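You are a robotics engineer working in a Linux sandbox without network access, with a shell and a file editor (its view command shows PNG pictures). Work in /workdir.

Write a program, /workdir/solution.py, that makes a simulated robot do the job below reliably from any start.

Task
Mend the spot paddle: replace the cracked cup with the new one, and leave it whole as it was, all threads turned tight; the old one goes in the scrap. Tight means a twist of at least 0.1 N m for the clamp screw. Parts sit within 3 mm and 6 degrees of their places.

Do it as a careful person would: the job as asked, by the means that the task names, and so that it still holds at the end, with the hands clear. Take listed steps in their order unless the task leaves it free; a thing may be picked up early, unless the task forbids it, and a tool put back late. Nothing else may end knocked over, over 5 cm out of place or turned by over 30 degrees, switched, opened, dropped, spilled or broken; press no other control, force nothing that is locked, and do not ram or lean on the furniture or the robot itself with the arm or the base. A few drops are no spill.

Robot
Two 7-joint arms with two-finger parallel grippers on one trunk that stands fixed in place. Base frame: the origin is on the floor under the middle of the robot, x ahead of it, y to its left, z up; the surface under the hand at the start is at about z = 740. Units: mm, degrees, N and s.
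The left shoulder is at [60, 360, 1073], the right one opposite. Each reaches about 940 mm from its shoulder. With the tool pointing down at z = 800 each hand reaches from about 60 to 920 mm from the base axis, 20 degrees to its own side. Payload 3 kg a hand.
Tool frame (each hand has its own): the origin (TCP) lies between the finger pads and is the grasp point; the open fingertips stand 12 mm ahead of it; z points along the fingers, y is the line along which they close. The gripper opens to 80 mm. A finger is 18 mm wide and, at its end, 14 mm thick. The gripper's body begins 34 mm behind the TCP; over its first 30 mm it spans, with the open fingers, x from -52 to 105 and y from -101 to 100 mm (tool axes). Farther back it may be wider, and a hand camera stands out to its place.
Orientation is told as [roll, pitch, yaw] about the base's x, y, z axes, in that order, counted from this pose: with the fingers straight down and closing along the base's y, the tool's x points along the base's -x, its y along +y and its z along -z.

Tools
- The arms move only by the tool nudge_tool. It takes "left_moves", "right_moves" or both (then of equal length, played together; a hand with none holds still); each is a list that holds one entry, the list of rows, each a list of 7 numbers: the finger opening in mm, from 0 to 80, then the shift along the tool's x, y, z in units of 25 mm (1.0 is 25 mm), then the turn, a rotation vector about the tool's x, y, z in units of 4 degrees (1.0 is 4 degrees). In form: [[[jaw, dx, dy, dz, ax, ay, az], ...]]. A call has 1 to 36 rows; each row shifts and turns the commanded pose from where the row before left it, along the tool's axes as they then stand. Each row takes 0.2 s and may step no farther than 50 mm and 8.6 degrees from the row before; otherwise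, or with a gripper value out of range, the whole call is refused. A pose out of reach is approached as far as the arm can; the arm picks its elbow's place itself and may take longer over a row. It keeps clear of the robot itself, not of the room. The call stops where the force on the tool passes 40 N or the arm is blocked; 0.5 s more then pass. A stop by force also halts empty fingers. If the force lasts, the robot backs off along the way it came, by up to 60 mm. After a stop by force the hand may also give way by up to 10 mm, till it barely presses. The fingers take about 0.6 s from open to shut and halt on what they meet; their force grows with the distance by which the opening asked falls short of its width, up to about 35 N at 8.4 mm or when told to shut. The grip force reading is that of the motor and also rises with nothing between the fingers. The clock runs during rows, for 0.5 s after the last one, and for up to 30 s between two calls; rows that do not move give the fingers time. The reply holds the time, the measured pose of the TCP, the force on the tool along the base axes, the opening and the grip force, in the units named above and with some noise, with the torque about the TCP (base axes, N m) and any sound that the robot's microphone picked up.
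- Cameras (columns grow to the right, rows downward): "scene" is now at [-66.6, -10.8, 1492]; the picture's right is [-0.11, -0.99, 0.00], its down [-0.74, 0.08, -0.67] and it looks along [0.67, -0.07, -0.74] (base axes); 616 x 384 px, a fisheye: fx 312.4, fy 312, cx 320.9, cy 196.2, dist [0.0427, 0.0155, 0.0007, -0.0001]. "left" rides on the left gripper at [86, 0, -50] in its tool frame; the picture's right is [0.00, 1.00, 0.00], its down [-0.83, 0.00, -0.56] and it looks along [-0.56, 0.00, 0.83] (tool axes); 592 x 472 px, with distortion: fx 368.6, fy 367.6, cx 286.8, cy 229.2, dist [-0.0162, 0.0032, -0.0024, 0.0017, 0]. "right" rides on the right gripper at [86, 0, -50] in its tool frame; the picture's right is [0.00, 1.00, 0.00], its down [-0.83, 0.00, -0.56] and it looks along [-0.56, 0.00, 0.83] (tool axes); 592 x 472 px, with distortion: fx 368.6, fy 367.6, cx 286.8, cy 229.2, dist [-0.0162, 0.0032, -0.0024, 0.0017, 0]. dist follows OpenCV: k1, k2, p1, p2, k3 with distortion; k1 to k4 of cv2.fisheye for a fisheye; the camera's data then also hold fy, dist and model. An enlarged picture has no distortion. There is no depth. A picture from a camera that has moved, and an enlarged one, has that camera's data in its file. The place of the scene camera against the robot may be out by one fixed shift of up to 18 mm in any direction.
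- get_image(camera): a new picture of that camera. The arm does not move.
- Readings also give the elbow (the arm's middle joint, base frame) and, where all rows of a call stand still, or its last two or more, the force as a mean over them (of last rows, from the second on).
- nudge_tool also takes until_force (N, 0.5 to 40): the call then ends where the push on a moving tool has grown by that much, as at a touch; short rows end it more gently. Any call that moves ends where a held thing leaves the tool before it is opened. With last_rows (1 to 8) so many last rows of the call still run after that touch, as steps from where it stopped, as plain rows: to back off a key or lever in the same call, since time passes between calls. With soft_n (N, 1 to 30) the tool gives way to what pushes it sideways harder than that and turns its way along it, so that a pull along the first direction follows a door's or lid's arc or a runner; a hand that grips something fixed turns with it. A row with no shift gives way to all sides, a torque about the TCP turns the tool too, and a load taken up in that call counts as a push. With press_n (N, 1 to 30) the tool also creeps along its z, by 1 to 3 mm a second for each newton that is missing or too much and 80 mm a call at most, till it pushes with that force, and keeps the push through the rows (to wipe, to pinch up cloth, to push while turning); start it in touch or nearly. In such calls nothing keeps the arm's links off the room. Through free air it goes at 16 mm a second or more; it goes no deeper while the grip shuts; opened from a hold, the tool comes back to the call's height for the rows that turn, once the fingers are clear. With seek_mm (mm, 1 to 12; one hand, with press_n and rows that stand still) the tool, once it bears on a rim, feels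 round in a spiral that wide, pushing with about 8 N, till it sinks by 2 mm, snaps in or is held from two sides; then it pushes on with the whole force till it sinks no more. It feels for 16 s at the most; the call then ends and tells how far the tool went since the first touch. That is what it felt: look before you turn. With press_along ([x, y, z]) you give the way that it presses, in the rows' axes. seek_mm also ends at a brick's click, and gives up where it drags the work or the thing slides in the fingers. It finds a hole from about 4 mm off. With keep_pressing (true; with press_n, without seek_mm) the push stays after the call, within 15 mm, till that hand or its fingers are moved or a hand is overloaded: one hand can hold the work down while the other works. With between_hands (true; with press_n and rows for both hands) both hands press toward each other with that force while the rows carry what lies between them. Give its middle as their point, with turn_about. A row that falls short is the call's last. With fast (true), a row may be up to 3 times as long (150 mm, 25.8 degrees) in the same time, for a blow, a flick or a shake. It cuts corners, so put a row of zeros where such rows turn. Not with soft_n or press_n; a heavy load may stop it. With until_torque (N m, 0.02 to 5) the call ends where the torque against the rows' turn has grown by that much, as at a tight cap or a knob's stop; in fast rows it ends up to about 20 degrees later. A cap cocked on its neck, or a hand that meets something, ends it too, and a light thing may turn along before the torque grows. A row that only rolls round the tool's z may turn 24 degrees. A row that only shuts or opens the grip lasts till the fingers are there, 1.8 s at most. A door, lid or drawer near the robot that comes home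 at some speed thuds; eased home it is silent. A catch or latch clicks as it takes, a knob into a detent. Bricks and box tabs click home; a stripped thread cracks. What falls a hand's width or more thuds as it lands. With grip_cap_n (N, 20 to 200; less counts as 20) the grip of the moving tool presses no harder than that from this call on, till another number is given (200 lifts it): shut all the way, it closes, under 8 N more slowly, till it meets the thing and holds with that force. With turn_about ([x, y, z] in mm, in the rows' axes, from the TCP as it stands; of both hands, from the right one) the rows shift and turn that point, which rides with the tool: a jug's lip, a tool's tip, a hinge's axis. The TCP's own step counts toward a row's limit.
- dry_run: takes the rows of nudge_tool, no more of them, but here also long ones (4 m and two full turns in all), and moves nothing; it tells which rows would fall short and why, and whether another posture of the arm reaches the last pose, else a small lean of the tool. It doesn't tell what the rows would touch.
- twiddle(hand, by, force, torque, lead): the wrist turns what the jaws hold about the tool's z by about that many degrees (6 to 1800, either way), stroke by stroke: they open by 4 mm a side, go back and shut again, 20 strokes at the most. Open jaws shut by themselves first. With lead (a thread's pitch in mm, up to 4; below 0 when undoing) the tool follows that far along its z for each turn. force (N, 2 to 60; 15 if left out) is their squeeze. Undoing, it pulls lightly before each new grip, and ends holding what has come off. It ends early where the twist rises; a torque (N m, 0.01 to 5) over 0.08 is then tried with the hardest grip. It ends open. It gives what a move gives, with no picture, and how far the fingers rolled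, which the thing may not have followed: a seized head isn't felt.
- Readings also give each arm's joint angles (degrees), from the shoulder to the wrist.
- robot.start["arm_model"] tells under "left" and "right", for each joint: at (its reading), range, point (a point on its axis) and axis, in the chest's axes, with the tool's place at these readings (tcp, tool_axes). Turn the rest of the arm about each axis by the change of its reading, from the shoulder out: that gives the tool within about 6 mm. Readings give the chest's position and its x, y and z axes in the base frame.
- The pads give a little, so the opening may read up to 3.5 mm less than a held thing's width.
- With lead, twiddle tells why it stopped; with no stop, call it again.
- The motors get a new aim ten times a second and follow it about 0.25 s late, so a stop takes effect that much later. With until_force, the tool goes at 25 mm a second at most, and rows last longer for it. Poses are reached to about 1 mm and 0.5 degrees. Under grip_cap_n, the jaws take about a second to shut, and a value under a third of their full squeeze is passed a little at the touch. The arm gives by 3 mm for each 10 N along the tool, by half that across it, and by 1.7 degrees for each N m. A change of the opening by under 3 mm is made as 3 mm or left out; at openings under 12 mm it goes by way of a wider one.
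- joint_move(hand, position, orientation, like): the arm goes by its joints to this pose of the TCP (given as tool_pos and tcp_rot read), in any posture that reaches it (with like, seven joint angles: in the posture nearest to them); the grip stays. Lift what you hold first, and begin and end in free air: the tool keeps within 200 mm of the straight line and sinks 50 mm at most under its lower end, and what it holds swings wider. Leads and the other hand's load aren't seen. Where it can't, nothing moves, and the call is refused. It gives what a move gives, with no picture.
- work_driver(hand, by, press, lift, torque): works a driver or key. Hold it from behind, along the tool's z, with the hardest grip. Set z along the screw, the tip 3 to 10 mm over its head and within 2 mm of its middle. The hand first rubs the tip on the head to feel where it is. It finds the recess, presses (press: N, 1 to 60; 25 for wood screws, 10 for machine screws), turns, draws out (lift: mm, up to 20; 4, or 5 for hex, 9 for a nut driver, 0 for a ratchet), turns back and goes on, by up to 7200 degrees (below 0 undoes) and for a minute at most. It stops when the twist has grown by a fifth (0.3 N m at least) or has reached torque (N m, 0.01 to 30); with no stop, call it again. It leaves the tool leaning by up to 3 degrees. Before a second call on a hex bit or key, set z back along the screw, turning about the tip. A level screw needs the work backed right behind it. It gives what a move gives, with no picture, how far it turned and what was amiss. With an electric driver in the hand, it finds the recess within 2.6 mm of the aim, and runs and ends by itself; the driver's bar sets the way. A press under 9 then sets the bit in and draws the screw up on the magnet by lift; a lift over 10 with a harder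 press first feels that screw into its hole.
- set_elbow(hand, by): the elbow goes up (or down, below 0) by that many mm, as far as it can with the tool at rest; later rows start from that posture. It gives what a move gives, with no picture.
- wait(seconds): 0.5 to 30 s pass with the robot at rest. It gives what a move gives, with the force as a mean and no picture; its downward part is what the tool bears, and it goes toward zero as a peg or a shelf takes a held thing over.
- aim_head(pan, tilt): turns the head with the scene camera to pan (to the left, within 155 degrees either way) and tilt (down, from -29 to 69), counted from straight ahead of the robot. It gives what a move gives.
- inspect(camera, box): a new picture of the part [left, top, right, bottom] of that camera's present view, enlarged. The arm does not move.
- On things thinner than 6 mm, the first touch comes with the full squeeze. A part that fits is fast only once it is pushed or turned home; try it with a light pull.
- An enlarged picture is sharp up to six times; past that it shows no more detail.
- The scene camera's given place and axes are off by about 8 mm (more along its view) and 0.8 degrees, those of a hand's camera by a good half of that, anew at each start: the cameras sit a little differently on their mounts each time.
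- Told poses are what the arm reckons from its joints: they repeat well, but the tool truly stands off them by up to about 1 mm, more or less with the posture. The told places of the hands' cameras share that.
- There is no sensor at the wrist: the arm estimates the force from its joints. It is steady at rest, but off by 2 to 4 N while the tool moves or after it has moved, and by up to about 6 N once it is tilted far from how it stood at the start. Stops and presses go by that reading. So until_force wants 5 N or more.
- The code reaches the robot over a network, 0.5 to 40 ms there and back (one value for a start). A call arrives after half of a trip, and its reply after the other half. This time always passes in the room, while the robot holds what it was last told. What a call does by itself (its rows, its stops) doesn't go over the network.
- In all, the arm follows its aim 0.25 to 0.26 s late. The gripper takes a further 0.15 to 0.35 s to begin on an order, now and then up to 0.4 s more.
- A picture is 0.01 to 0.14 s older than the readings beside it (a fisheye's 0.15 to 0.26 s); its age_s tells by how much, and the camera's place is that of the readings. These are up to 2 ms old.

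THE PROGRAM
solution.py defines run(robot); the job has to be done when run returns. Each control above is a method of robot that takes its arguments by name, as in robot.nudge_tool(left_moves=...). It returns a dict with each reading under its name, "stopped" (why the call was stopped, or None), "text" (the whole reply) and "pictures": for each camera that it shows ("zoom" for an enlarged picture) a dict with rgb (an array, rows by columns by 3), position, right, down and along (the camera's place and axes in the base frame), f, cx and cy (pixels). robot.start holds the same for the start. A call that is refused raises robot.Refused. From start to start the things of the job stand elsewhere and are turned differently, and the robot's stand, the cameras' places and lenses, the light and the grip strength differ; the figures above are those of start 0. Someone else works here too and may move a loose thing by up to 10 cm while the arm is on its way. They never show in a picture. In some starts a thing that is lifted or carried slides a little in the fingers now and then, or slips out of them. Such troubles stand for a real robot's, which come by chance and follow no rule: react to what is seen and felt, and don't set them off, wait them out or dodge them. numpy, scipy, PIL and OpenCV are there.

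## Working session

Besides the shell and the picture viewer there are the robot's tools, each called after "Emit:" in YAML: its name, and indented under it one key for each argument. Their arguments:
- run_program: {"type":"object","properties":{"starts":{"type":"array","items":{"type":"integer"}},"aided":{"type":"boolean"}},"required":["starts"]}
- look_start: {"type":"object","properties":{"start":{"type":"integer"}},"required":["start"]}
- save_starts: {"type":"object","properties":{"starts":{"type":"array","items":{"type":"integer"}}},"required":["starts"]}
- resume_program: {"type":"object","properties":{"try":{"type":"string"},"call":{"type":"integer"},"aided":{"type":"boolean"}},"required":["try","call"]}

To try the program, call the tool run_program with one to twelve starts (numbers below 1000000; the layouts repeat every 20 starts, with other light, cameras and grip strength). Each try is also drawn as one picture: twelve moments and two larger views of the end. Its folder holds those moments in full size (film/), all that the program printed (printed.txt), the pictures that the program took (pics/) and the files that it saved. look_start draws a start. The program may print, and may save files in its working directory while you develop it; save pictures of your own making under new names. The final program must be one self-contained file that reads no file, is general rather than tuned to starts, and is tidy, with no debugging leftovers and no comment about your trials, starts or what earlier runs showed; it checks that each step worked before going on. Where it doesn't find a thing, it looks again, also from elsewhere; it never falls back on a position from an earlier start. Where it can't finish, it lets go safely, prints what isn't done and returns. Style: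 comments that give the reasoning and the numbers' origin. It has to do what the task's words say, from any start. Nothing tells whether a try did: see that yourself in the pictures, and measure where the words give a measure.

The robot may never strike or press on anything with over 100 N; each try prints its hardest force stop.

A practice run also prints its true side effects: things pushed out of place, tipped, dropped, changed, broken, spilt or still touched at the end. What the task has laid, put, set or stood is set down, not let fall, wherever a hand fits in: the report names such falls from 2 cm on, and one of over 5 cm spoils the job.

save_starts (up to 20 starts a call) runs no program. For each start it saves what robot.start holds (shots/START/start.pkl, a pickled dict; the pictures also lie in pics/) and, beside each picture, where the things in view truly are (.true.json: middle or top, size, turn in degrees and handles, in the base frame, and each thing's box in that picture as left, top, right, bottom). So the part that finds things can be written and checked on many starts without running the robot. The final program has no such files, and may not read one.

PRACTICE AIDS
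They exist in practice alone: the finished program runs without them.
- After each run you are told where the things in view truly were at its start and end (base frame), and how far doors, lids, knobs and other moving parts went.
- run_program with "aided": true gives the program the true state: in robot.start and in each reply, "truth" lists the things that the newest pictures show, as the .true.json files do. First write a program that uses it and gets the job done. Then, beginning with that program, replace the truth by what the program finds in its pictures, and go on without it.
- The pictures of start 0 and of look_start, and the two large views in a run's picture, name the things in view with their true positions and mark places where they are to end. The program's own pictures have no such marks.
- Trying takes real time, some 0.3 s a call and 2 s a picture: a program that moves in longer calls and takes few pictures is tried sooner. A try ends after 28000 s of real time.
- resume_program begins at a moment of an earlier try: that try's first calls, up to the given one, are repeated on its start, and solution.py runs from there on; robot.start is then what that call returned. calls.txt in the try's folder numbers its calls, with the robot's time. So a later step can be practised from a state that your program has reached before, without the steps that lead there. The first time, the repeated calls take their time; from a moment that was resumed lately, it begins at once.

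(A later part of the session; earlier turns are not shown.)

Emit:
resume_program:
  try: "010_start0"
  call: 374
  aided: true

```text
start 0: the program ran to its end; ended at 789 s after 179 calls; force stops 3, the hardest at 76 N; side effects: spotp carrier was pushed out of place; picture: runs/011_start0/film.png
truly, at the start (base frame, mm): new cup middle [595.0, 250.0, 765.0], turned -90.0 degrees; clamp bar middle [455.0, 50.0, 801.0], turned -90.0 degrees; screw cover middle [455.0, 50.0, 813.0], turned -90.0 degrees; cracked cup middle [414.0, 50.0, 783.0], turned -90.0 degrees; scrap top [575.0, -90.0, 752.0], turned -90.0 degrees; red scrap tray middle [575.0, -90.0, 760.0], turned -90.0 degrees; cross screwdriver middle [435.0, -208.0, 763.0], turned 0.0 degrees; spot paddle leaflet middle [786.0, 60.0, 873.0], turned -86.0 degrees; spot paddle board middle [485.0, 50.0, 756.0], turned -90.0 degrees; paddle carrier middle [427.0, 50.0, 780.0], turned -90.0 degrees; grey sorting bin middle [950.0, -345.0, 767.0], turned -90.0 degrees
truly, at the end (base frame, mm): new cup middle [471.0, -56.0, 783.0], turned 57.0 degrees; rubber pad strip middle [437.0, -33.0, 794.0], turned 56.0 degrees; clamp bar middle [437.0, -33.0, 801.0], turned 56.0 degrees; clamp screw middle [416.0, -63.0, 796.0], turned 73.0 degrees; clamp screw middle [457.0, -4.0, 797.0], turned 152.0 degrees; screw cover middle [490.0, 245.0, 754.0], turned -74.0 degrees; cracked cup middle [700.0, -34.0, 769.0], turned -72.0 degrees; scrap top [692.0, -44.0, 752.0], turned -75.0 degrees; paddle carrier middle [460.0, -49.0, 780.0], turned 55.0 degrees; spot paddle board middle [582.0, 75.0, 756.0], turned -73.0 degrees; red scrap tray middle [692.0, -44.0, 760.0], turned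 -75.0 degrees; cross screwdriver middle [584.0, -194.0, 763.0], turned 14.0 degrees; spot paddle leaflet middle [870.0, 115.0, 873.0], turned -70.0 degrees
 50.1, 819.2] [-0.2, -0.3, -89.8] e [-0.4  0.1  0.2] F [0.2, -0.1, 0.6] T [0.12, 0.0, -0.03] gap 0.0 25.9  
   T screw cover [490.0, 245.0, 754.0] -74.0 180 [748.0, 760.0]
l 782.0 [454.8, 50.1, 818.0] [-0.2, -0.3, -89.8] e [-0.2  0.1  0. ] F [-0.6, -1.2, 0.3] T [0.22, -0.13, 0.0] gap 0.0 25.9  
   T screw cover [490.0, 245.0, 754.0] -74.0 180 [748.0, 760.0]
l 782.8 [454.8, 49.9, 817.0] [-0.2, -0.3, -89.8] e [-0.2 -0.1  0. ] F [-0.1, -1.1, -0.4] T [0.14, -0.08, 0.01] gap 0.0 26.0  
   T screw cover [490.0, 245.0, 754.0] -74.0 180 [748.0, 760.0]
l 783.5 [454.7, 49.9, 816.2] [-0.2, -0.3, -89.8] e [-0.3 -0.1  0.2] F [-1.0, -0.6, 0.6] T [0.12, -0.18, 0.02] gap 0.0 25.4  
   T screw cover [490.0, 245.0, 754.0] -74.0 180 [748.0, 760.0]
l 784.2 [454.5, 49.7, 815.2] [-0.2, -0.3, -89.8] e [-0.5 -0.3  0.2] F [0.8, -1.0, 0.7] T [0.15, 0.01, 0.05] gap 0.0 25.8  
   T screw cover [490.0, 245.0, 754.0] -74.0 180 [748.0, 760.0]
l 785.0 [455.6, 49.6, 814.1] [-0.2, -0.3, -89.8] e [ 0.6 -0.4  0.1] F [0.6, -1.5, -0.5] T [0.15, -0.05, 0.02] gap 0.0 25.6  
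   T screw cover [490.0, 245.0, 754.0] -74.0 180 [748.0, 760.0]
l 785.7 [455.7, 50.7, 812.9] [-0.2, -0.3, -89.8] e [ 0.7  0.7 -0.1] F [0.1, -0.8, 0.3] T [0.07, -0.16, 0.02] gap 0.0 25.3  
   T screw cover [490.0, 245.0, 754.0] -74.0 180 [748.0, 760.0]
l 786.5 [455.8, 50.5, 812.0] [-0.2, -0.3, -89.8] e [0.8 0.5 0. ] F [0.5, -0.4, 0.6] T [0.02, -0.11, 0.09] gap 0.0 25.5  
   T screw cover [490.0, 245.0, 754.0] -74.0 180 [748.0, 760.0]
l 787.6 [455.8, 50.5, 812.0] [-0.2, -0.3, -89.8] e [0.8 0.5 0. ] F [0.5, -0.43, 0.54] T [0.02, -0.13, 0.08] gap 34.0 0.1  
l 789.3 [454.9, 49.5, 872.1] [-0.2, -0.3, -89.8] e [-0.1 -0.5  0.1] F [0.9, -0.6, 0.2] T [0.08, 0.11, -0.21] gap 34.0 0.0  
   T new cup [471.0, -56.0, 783.0] 57.0 0 [766.0, 800.0]
   T rubber pad strip [437.0, -33.0, 794.0] 56.0 0 [792.0, 797.0]
   T clamp bar [437.0, -33.0, 801.0] 56.0 0 [797.0, 806.0]
   T clamp screw [416.0, -63.0, 796.0] 73.0 0 [783.0, 810.0]
   T clamp screw [457.0, -4.0, 797.0] 152.0 0 [783.0, 810.0]
   T screw cover [490.0, 245.0, 754.0] -74.0 180 [748.0, 760.0]
   T cracked cup [700.0, -34.0, 769.0] -72.0 0 [752.0, 786.0]
   T paddle carrier [460.0, -49.0, 780.0] 55.0 0 [748.0, 811.0]
   T spot paddle board [582.0, 75.0, 756.0] -73.0 0 [740.0, 773.0]
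   T red scrap tray [692.0, -44.0, 760.0] -75.0 0 [748.0, 773.0]
   T cross screwdriver [584.0, -194.0, 763.0] 14.0 0 [748.0, 779.0]
   T spot paddle leaflet [870.0, 115.0, 873.0] -70.0 0 [740.0, 1005.0]
```

```bash
cd /workdir; cut -c1-170 $(ls -d runs/* | tail -1)/printed.txt | head -88; tail -1 $(ls -d runs/* | tail -1)/calls.txt
```

```text
r 496.5 [415.0, -85.2, 839.7] [-0.1, 0.1, 90.2] e [-0.   0.3 -0.3] F [-0.5, 1.2, -1.1] T [-0.22, 0.03, -0.19] gap 19.9 0.0  
r 497.9 [415.4, -86.4, 800.5] [0.0, -0.1, 90.0] e [ 0.4 -0.9  0.5] F [-0.3, 0.7, -0.2] T [0.11, 0.07, -0.04] gap 19.9 0.1  
r 499.6 [414.8, -85.6, 785.6] [0.0, -0.1, 90.1] e [-0.2 -0.1  0.1] F [-0.2, 1.5, -0.2] T [-0.13, 0.08, -0.15] gap 19.9 0.1  
r 500.6 [414.9, -85.6, 785.6] [0.0, -0.1, 89.6] e [-0.1 -0.1  0.1] F [0.27, 1.02, -0.7] T [0.03, 0.12, -0.07] gap 9.5 34.8  
r 504.1 [414.4, -85.2, 860.1] [0.0, -0.1, 89.5] e [-0.6  0.3  0.1] F [-0.5, 0.0, -2.5] T [0.15, -0.02, -0.01] gap 9.5 34.9  
r 505.8 [454.2, 86.0, 859.4] [0.1, 0.3, 130.4] e [-0.8 -0.  -0.6] F [0.9, 0.6, -0.4] T [0.02, 0.12, -0.16] gap 9.5 34.4  
r 507.4 [454.7, 86.1, 846.6] [0.1, -0.4, 129.8] e [-0.3  0.1  0.6] F [-0.9, 1.2, -0.7] T [-0.16, 0.01, -0.06] gap 9.5 34.5  
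   T clamp screw [455.0, 86.0, 825.0] -28.0 0 [811.0, 838.0]
   T clamp screw [415.0, -130.0, 763.0] -114.0 0 [750.0, 777.0]
r 510.9 [455.1, 86.3, 822.2] [-0.2, -0.1, 129.8] e [0. 0. 0.] F [-0.2, 0.9, -0.4] T [-0.21, 0.09, 0.02] gap 9.5 35.0 stopped in row 14 (right hand): the force on the tool
   T clamp screw [455.0, 86.0, 800.0] -32.0 0 [787.0, 814.0]
0 -111.0 [787.0, 814.0] 0 [455.4, 86.4, 822.0] [-0.7, 0.7, 0.0] 9.5 []
1 168.0 [786.0, 813.0] 0 [455.1, 85.4, 820.5] [-2.0, 0.1, -0.8] 9.5 []
2 88.0 [786.0, 813.0] 0 [455.0, 85.7, 819.5] [-1.3, 0.3, -0.7] 9.7 []
3 8.0 [786.0, 813.0] 0 [455.6, 86.2, 819.3] [-1.1, 0.3, 1.7] 9.7 []
4 -71.0 [786.0, 813.0] 0 [455.4, 86.0, 818.5] [-0.8, -0.2, -0.9] 9.7 []
5 -150.0 [786.0, 813.0] 0 [455.2, 86.2, 818.3] [0.8, 3.3, -1.1] 9.7 []
6 129.0 [785.0, 812.0] 0 [455.2, 86.2, 818.4] [-0.1, 0.5, -0.4] 9.5 []
7 48.0 [785.0, 812.0] 0 [455.0, 86.2, 818.4] [-1.5, 0.9, 1.4] 9.9 []
8 -30.0 [785.0, 812.0] 0 [455.1, 86.3, 818.3] [-1.6, 0.8, 3.5] 9.7 []
9 -111.0 [785.0, 812.0] 0 [455.2, 86.4, 818.3] [-0.5, 0.9, 2.1] 9.5 []
10 169.0 [784.0, 811.0] 0 [455.8, 86.9, 818.5] [-0.6, 2.5, 2.5] 9.7 []
11 90.0 [784.0, 811.0] 0 [455.3, 85.9, 818.3] [-3.0, 1.9, 4.0] 9.7 []
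12 10.0 [784.0, 811.0] 0 [454.3, 85.2, 818.3] [-6.5, -1.8, 4.9] 9.7 []
13 -70.0 [784.0, 811.0] 0 [454.7, 85.8, 818.3] [-3.6, 0.8, 6.1] 9.7 []
14 -149.0 [784.0, 811.0] 0 [455.1, 86.0, 818.4] [-3.8, 1.6, 7.4] 9.5 []
15 131.0 [783.0, 810.0] 0 [455.2, 86.2, 818.2] [-5.3, 0.5, 7.8] 9.5 []
16 52.0 [783.0, 810.0] 0 [454.5, 85.1, 818.5] [-4.0, 0.6, 8.5] 9.7 []
17 -24.0 [783.0, 810.0] 0 [454.5, 85.0, 818.5] [-2.0, -2.7, 8.4] 9.5 []
18 -53.0 [783.0, 810.0] 0 [455.2, 86.3, 818.5] [-0.1, -0.4, 6.6] 9.7 []
19 -59.0 [783.0, 810.0] 0 [454.3, 85.1, 818.3] [-6.7, -1.7, 9.5] 9.5 []
20 -64.0 [783.0, 810.0] 0 [454.9, 85.5, 818.3] [-7.1, -0.1, 7.4] 9.3 []
21 -69.0 [783.0, 810.0] 0 [455.1, 84.8, 818.5] [-5.5, 0.7, 6.1] 9.5 []
22 -71.0 [783.0, 810.0] 0 [455.2, 84.8, 818.0] [-3.8, 0.4, 7.4] 9.5 []
23 -74.0 [783.0, 810.0] 0 [455.4, 84.9, 818.2] [-2.7, 1.6, 6.1] 9.3 []
r 620.3 [455.5, 83.9, 855.1] [-0.1, 0.3, 129.7] e [ 0.5 -2.1 -3.6] F [0.9, 1.4, -2.6] T [-0.16, 0.18, -0.08] gap 18.4 0.1  
r 622.3 [414.7, -130.0, 840.1] [0.2, 0.0, 89.8] e [-0.3 -0.   0.1] F [-0.1, 2.5, -1.5] T [-0.26, 0.18, 0.05] gap 18.4 0.1  
r 623.9 [415.0, -128.9, 800.2] [0.2, 0.1, 89.9] e [0.  1.1 0.2] F [0.0, 1.4, 0.4] T [-0.16, 0.22, -0.02] gap 18.4 0.1  
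r 625.4 [414.7, -130.5, 785.7] [-0.2, 0.1, 90.4] e [-0.3 -0.5  0.2] F [-0.6, 1.2, 0.4] T [-0.16, 0.1, -0.14] gap 18.4 0.0  
r 626.5 [415.1, -130.3, 786.1] [-0.3, 0.1, 90.4] e [ 0.1 -0.3  0.6] F [0.16, 0.1, 0.84] T [-0.02, 0.13, -0.11] gap 8.9 35.1  
r 630.0 [414.4, -130.5, 860.9] [-0.3, 0.1, 90.4] e [-0.6 -0.5  0.9] F [1.5, 1.8, -1.7] T [-0.27, 0.25, -0.13] gap 8.9 34.6  
r 631.6 [455.9, 14.3, 860.4] [0.1, -0.4, 129.8] e [0.9 0.3 0.4] F [1.1, 0.8, -0.7] T [-0.06, 0.17, -0.2] gap 8.9 35.9  
r 633.1 [455.6, 13.4, 845.3] [-0.2, -0.1, 130.1] e [ 0.6 -0.6 -0.7] F [-0.1, -0.1, 0.0] T [0.02, 0.09, -0.05] gap 8.9 34.7  
   T clamp screw [455.0, 13.0, 823.0] -74.0 0 [809.0, 836.0]
r 636.6 [454.7, 13.5, 823.3] [0.3, 0.5, 130.1] e [0. 0. 0.] F [2.1, -0.1, -4.9] T [0.0, 0.15, -0.15] gap 8.9 34.7 stopped in row 13 (right hand): the force on the tool ch
   T clamp screw [456.0, 85.0, 796.0] -73.0 0 [783.0, 810.0]
   T clamp screw [455.0, 13.0, 800.0] -74.0 0 [787.0, 814.0]
0 -154.0 [787.0, 814.0] 0 [455.0, 13.5, 823.2] [1.0, -4.2, -1.3] 8.9 []
1 125.0 [786.0, 814.0] 0 [455.0, 13.4, 823.0] [-1.3, -0.9, 0.0] 9.1 []
2 45.0 [786.0, 813.0] 0 [455.2, 13.6, 820.8] [-0.7, -2.5, 1.2] 9.7 []
3 -34.0 [786.0, 813.0] 0 [455.3, 13.7, 820.3] [1.2, 1.1, -1.5] 9.7 []
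4 -113.0 [786.0, 813.0] 0 [455.5, 14.0, 820.5] [-1.6, 1.5, -1.0] 9.5 []
5 166.0 [786.0, 813.0] 0 [455.4, 13.8, 819.6] [0.4, -2.7, -1.1] 9.5 []
6 87.0 [785.0, 812.0] 0 [455.3, 13.6, 820.3] [2.1, -0.1, 0.9] 9.7 []
7 6.0 [785.0, 812.0] 0 [455.0, 13.4, 819.0] [3.6, 1.0, -1.3] 9.7 []
8 -75.0 [785.0, 812.0] 0 [455.4, 13.9, 818.9] [2.0, 0.5, -0.3] 9.7 []
9 -155.0 [785.0, 812.0] 0 [454.9, 13.4, 819.0] [4.3, -2.9, -1.7] 9.5 []
10 133.0 [785.0, 812.0] 0 [451.2, 13.5, 818.3] [-8.7, -1.9, 0.0] 9.7 []
11 161.0 [784.0, 811.0] 0 [449.0, 6.5, 818.5] [-10.6, -9.9, 4.5] 15.8 []
12 175.0 [784.0, 812.0] 1 [449.0, 5.4, 818.8] [4.6, -5.0, -2.1] 9.5 []
13 179.0 [786.0, 814.0] 4 [445.8, 13.8, 820.9] [-0.9, 15.4, 2.0] 0.0 []
14 77.0 [785.0, 813.0] 3 [447.0, 12.8, 820.5] [-0.8, 14.9, 1.5] 0.0 []
15 26.0 [785.0, 812.0] 3 [447.1, 12.5, 820.4] [2.0, 11.3, 3.9] 0.0 []
16 -58.0 [784.0, 811.0] 0 [456.4, 15.7, 818.3] [2.1, 4.2, 4.9] 0.0 []
17 -77.0 [784.0, 811.0] 1 [458.5, 12.9, 818.8] [4.8, 3.8, 3.3] 0.0 []
18 -94.0 [784.0, 811.0] 1 [458.3, 13.2, 819.0] [4.8, 1.8, 2.4] 0.0 []
19 -113.0 [784.0, 811.0] 0 [459.2, 12.8, 818.8] [5.2, 3.7, 1.3] 0.0 []
20 -127.0 [784.0, 811.0] 1 [458.7, 13.2, 818.7] [4.5, 0.7, 3.5] 0.0 []
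21 -138.0 [784.0, 811.0] 1 [457.8, 13.8, 818.8] [5.1, 1.5, 2.5] 0.0 []
22 -147.0 [784.0, 811.0] 1 [457.6, 13.4, 818.8] [5.6, 2.5, 3.5] 0.0 []
23 160.0 [783.0, 810.0] 0 [458.4, 13.5, 818.6] [4.4, 3.4, 2.7] 0.0 []
r 754.1 [456.1, 12.4, 856.8] [0.0, 0.0, 129.7] e [ 1.1 -1.6 -1.9] F [-0.3, 0.2, -2.2] T [-0.09, -0.02, -0.08] gap 18.1 0.0  
r 758.2 [448.6, -399.4, 1000.6] [-0.2, -0.1, -0.4] e [-1.4  0.6  0.6] F [0.0, 1.7, -1.7] T [-0.22, 0.11, -0.14] gap 18.1 0.0  
l 761.3 [482.3, 240.0, 849.4] [-0.1, 0.2, -90.0] e [-0.7  2.  -0.6] F [-1.3, -2.6, 0.5] T [0.45, -0.26, -0.01] gap 35.0 0.0  
l 763.3 [482.4, 237.6, 784.7] [0.0, -0.1, -89.9] e [-0.6 -0.4 -0.3] F [1.8, -0.7, 0.2] T [0.24, -0.07, 0.23] gap 35.0 0.1  
l 764.8 [483.3, 238.0, 779.3] [1.2, 0.1, -89.9] e [ 0.3 -0.   9.3] F [-4.7, 3.6, 21.9] T [0.34, -0.66, 0.23] gap 34.2 0.0  
l 766.2 [483.3, 238.2, 771.4] [0.2, 0.0, -89.8] e [0.3 0.2 1.4] F [-2.15, 1.23, 10.82] T [0.18, 0.01, -0.01] gap 0.0 25.9  
l 768.4 [483.5, 238.3, 850.9] [0.1, -0.1, -89.9] e [0.5 0.3 0.9] F [0.3, -0.6, 1.2] T [-0.03, -0.35, -0.12] gap 0.0 25.5  
l 770.0 [454.0, 49.6, 849.9] [-0.1, 0.3, -90.2] e [-1.  -0.4 -0.1] F [1.1, -1.6, 0.4] T [0.28, 0.19, -0.14] gap 0.0 26.1  
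l 771.5 [454.7, 49.8, 832.3] [-0.2, -0.4, -89.8] e [-0.3 -0.2  0.3] F [0.7, -0.2, 1.2] T [0.06, 0.01, 0.09] gap 0.0 26.1  
   T screw cover [490.0, 245.0, 754.0] -74.0 180 [748.0, 760.0]
l 772.5 [454.9, 50.1, 831.2] [-0.2, -0.3, -89.8] e [-0.1  0.1  0.2] F [1.1, 0.7, 0.8] T [0.0, 0.04, 0.07] gap 0.0 26.3  
   T screw cover [490.0, 245.0, 754.0] -74.0 180 [748.0, 760.0]
l 773.2 [454.8, 50.0, 830.5] [-0.2, -0.3, -89.8] e [-0.2  0.   0.5] F [0.8, -0.4, -0.2] T [0.15, 0.04, 0.04] gap 0.0 26.3  
   T screw cover [490.0, 245.0, 754.0] -74.0 180 [748.0, 760.0]
l 774.0 [454.8, 50.0, 829.2] [-0.2, -0.3, -89.8] e [-0.2  0.   0.2] F [0.3, -0.8, -1.4] T [0.2, -0.04, 0.03] gap 0.0 25.7  
   T screw cover [490.0, 245.0, 754.0] -74.0 180 [748.0, 760.0]
l 774.7 [454.8, 50.0, 828.3] [-0.2, -0.3, -89.8] e [-0.2  0.   0.3] F [-0.2, -0.2, 0.2] T [0.2, -0.07, 0.07] gap 0.0 26.1  
553 789.3 s get_image
```

View /workdir/runs/011_start0/film.png

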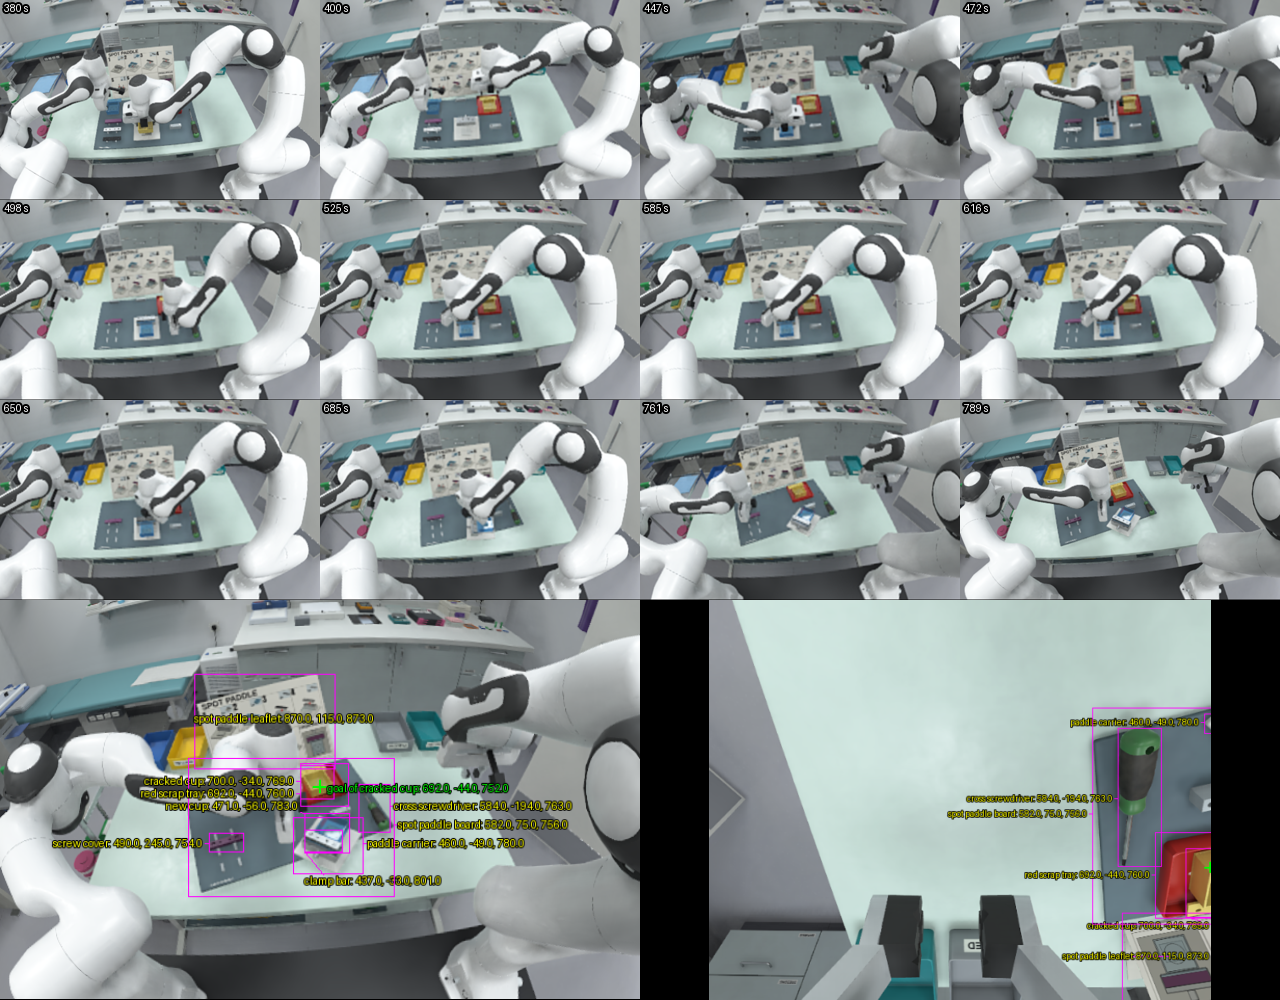

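```bash
cd /workdir; sed -n '440,500p' runs/011_start0/calls.txt | awk '{printf "%s:%s:%s  ", $1,$2,$4}'; ls runs/011_start0/film
```

```text
440:609.6:nudge_tool  441:611.6:nudge_tool  442:614.0:nudge_tool  443:614.8:nudge_tool  444:616.5:nudge_tool  445:618.9:nudge_tool  446:619.6:nudge_tool  447:620.3:nudge_tool  448:622.3:nudge_tool  449:622.3:get_image  450:623.9:nudge_tool  451:625.4:nudge_tool  452:626.5:nudge_tool  453:630.0:nudge_tool  454:631.6:nudge_tool  455:633.1:nudge_tool  456:633.2:get_image  457:636.6:nudge_tool  458:638.1:nudge_tool  459:639.9:nudge_tool  460:640.6:nudge_tool  461:642.5:nudge_tool  462:644.6:nudge_tool  463:645.3:nudge_tool  464:647.3:nudge_tool  465:649.5:nudge_tool  466:652.2:nudge_tool  467:655.0:nudge_tool  468:657.1:nudge_tool  469:659.1:nudge_tool  470:661.0:nudge_tool  471:663.0:nudge_tool  472:663.8:nudge_tool  473:665.7:nudge_tool  474:667.7:nudge_tool  475:669.4:nudge_tool  476:671.3:nudge_tool  477:673.3:nudge_tool  478:675.0:nudge_tool  479:676.9:nudge_tool  480:678.8:nudge_tool  481:680.8:nudge_tool  482:683.1:nudge_tool  483:685.2:nudge_tool  484:686.3:nudge_tool  485:688.1:nudge_tool  486:691.8:nudge_tool  487:694.0:nudge_tool  488:696.1:nudge_tool  489:698.9:nudge_tool  490:700.8:nudge_tool  491:703.6:nudge_tool  492:705.5:nudge_tool  493:708.3:nudge_tool  494:709.5:nudge_tool  495:711.4:nudge_tool  496:713.8:nudge_tool  497:714.5:nudge_tool  498:716.4:nudge_tool  499:719.0:nudge_tool  500:719.7:nudge_tool  00_380s.png
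01_400s.png
02_447s.png
03_472s.png
04_498s.png
05_525s.png
06_585s.png
07_616s.png
08_650s.png
09_685s.png
10_761s.png
11_789s.png
```

```bash
cd /workdir; ls; ls runs; cat base.py; echo ------; cat ex.py
```

```text
base.py
ex.py
fit0.py
geo.py
m1.py
pics
runs
shots
solution.py
start0
tmp
tools.py
v.py
002_start0
003_start0
004_start0
005_start0
006_start1
006_start10
006_start2
006_start3
006_start4
006_start5
006_start6
006_start7
006_start8
006_start9
007_start0
008_start0
009_start0
010_start0
011_start0
import numpy as np, cv2
from scipy.spatial.transform import Rotation as Rot
from PIL import Image
import pickle
R0=np.diag([-1.,1.,-1.])
def rpy2R(rpy): return Rot.from_euler('xyz',rpy,degrees=True).as_matrix()@R0
def R2rpy(R): return Rot.from_matrix(R@R0.T).as_euler('xyz',degrees=True)
class Bot:
    def __init__(s,robot):
        s.r=robot; s.last=robot.start
        if 'left_tool_pos' not in s.last: s.last=robot.wait(seconds=0.5)
        s.jaw={h:(min(80,s.last[h+'_finger_gap']) if s.last[h+'_grasp_force']<5 else 0) for h in('left','right')}
        s.cmd={h:s.pose(h) for h in('left','right')}; s.quiet=False; s.T=s.last.get('truth',[])
    def pose(s,h): return np.array(s.last[h+'_tool_pos'],float), rpy2R(s.last[h+'_tcp_rot'])
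    def rows(s,h,p,R,jaw,step=40,astep=8):
        p0,Ra=s.cmd[h]
        rv=Rot.from_matrix(Ra.T@R).as_rotvec(degrees=True)
        n=int(max(1,np.ceil(np.linalg.norm(p-p0)/step),np.ceil(np.linalg.norm(rv)/astep)))
        out=[]; Rc=Ra
        for i in range(n):
            d=Rc.T@(p-p0)/n
            out.append([float(jaw),*map(float,d/25),*map(float,rv/n/4)])
            Rc=Rc@Rot.from_rotvec(rv/n,degrees=True).as_matrix()
        return out
    def send(s,h,rows,**kw):
        while rows:
            part=rows[:36]; rows=rows[36:]
            s.last=s.r.nudge_tool(**{h+'_moves':[part]},**kw)
            p,R=s.cmd[h]
            for r in part:
                p=p+R@np.array(r[1:4])*25; R=R@Rot.from_rotvec(np.array(r[4:])*4,degrees=True).as_matrix()
            s.cmd[h]=(p,R); s.jaw[h]=part[-1][0]
            if s.last['stopped'] or 'press_n' in kw or 'soft_n' in kw:
                s.cmd[h]=s.pose(h)
                if s.last['stopped']: break
        s.say(h)
        return s.last
    def go(s,h,p,rpy=None,jaw=None,step=40,astep=8,**kw):
        R=s.cmd[h][1] if rpy is None else (rpy if np.shape(rpy)==(3,3) else rpy2R(rpy))
        if jaw is not None: s.jaw[h]=jaw
        return s.send(h,s.rows(h,np.array(p,float),R,s.jaw[h],step,astep),**kw)
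    def fine(s,h,p,rpy,tol=0.25,n=4):
        R=rpy if np.shape(rpy)==(3,3) else rpy2R(rpy); p=np.array(p,float)
        for i in range(n):
            pm,Rm=s.pose(h); pc,Rc=s.cmd[h]
            if np.linalg.norm(pm-p)<tol and Rot.from_matrix(R@Rm.T).magnitude()<np.radians(.3): break
            s.go(h,pc+(p-pm),R@Rm.T@Rc)
    def say(s,h):
        if s.quiet: return
        l=s.last; e=s.pose(h)[0]-s.cmd[h][0]
        print(h[0],l['time'],l[h+'_tool_pos'],l[h+'_tcp_rot'],'e',e.round(1),'F',l.get(h+'_mean force',l[h+'_wrist_force']),'T',l[h+'_wrist_torque'],'gap',l[h+'_finger_gap'],l[h+'_grasp_force'],(l['stopped'] or '')[:60],[(k,v) for k,v in l.items() if 'sound' in k or 'hear' in k] or '')
    def save(s,name,pic):
        Image.fromarray(np.asarray(pic['rgb'])).save(name+'.png')
        pickle.dump(pic,open(name+'.pkl','wb'))
    def img(s,c,name=None):
        r=s.r.get_image(camera=c); s.T=r.get('truth',[]); p=r['pictures'][c]
        p['tool']={h:s.pose(h) for h in('left','right')}; p['truth']=s.T; p['cam']=c
        if name: s.save(name,p)
        return p
    def zoom(s,c,box,name=None):
        r=s.r.inspect(camera=c,box=[int(b) for b in box]); s.T=r.get('truth',[]); p=r['pictures']['zoom']
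        p['tool']={h:s.pose(h) for h in('left','right')}; p['truth']=s.T; p['cam']=c
        if name: s.save(name,p)
        return p
    def lookat(s,h,target,dist,rpy,**kw):
        R=rpy2R(rpy); cam=np.array(target,float)-dist*(R@np.array([-.562,0,.827]))
        return s.go(h,cam-R@np.array([86,0,-50.]),R,**kw)
    def grip(s,h,jaw,n=1,**kw): return s.send(h,[[float(jaw),0,0,0,0,0,0]]*n,**kw)
    def rel(s,h,d,**kw):
        p,R=s.cmd[h]; return s.go(h,p+np.array(d,float),R,**kw)
    def wait(s,t,h='left'):
        s.last=s.r.wait(seconds=t); s.say(h); return s.last
    def truth(s,names=None):
        for t in s.last.get('truth',[]):
            if 'centre' in t and (names is None or any(n in t['name'] for n in names)): print('   T',t['name'],t['centre'],t['yaw'],t['tilt'],t['foot_top_z'])
    def find(s,name):
        return [t for t in s.last.get('truth',[]) if t['name']==name]
    def to(s,h,p,rpy=None,**kw):
        # re-sync from the measured pose, then move, then correct once
        R=s.cmd[h][1] if rpy is None else rpy2R(rpy)
        s.cmd[h]=s.pose(h); s.go(h,p,R,**kw); s.cmd[h]=s.pose(h)
    def down(s,h,p,rpy,**kw):
        s.cmd[h]=s.pose(h); return s.go(h,p,rpy,**kw)
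    def shots(s,h,target,views,name,box=(150,110,420,350)):
        q=s.quiet; s.quiet=True
        for i,(d,rpy) in enumerate(views):
            s.cmd[h]=s.pose(h); s.lookat(h,target,d,rpy); s.grip(h,s.jaw[h],2); s.img(h,f'{name}{i}'); s.zoom(h,box,f'{name}{i}z')
        s.quiet=q
------
def run(robot):
    b=Bot(robot); x=455
    h='right'
    def sc(y): return min(b.find('clamp screw'),key=lambda t:abs(t['centre'][1]-y))
    for ys,y in((-85.5,86),(-130,14)):
        b.to(h,[415,ys,840],[0,0,90],jaw=20); b.img(h); b.down(h,[415,ys,800],[0,0,90],step=10); b.down(h,[415,ys,785.5],[0,0,90],step=3); b.grip(h,0)
        b.go(h,[415,ys,860],step=5); b.to(h,[x,y,860],[0,0,130]); b.down(h,[x,y,846],[0,0,130],step=3); b.img(h,f'i{y}'); b.truth(['clamp screw'])
        b.down(h,[x,y,815],[0,0,130],step=2,until_force=5); b.truth(['clamp screw'])
        b.quiet=True
        for i in range(24):
            l=b.send(h,[[0,0,0,0,0,0,0]]+[[0,0,0,0.055/25,0,0,5]]*4); t=sc(y)
            print(i,t['yaw'],t['foot_top_z'],t['tilt'],l['right_tool_pos'],l['right_wrist_force'],l['right_finger_gap'],[(k,v) for k,v in l.items() if 'sound' in k])
            b.send(h,[[18,0,0,0,0,0,0]]+[[18,0,0,0,0,0,-5]]*4)
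            if i in(0,1,5,10,15,20): p=b.pose(h)[0]; b.down(h,[x,y,max(818.7,p[2]-(1 if i<2 else 0))],[0,0,130])
            if i>=16: b.down(h,[x,y,818.7],[0,0,130])
        b.quiet=False
        b.rel(h,[0,0,40])
    b.to(h,[450,-400,1000],[0,0,0])
    h='left'
    b.to(h,[483,238,850],[0,0,-90],jaw=34); b.img(h); b.down(h,[483,238,785],[0,0,-90],step=10); b.down(h,[483,238,770],[0,0,-90],step=3); b.grip(h,0)
    b.rel(h,[0,0,80],step=10); b.to(h,[x,50,850],[0,0,-90]); b.down(h,[x,50,832],[0,0,-90],step=4); b.img(h,'c1'); b.truth(['cover'])
    for i in range(20):
        b.rel(h,[0,0,-1]); b.truth(['cover'])
        if 'sound' in b.last['text']: print(b.last['text'])
        if b.last['left_wrist_force'][2]>25: break
    b.grip(h,34); b.rel(h,[0,0,60]); b.img(h,'c2'); b.truth()
```

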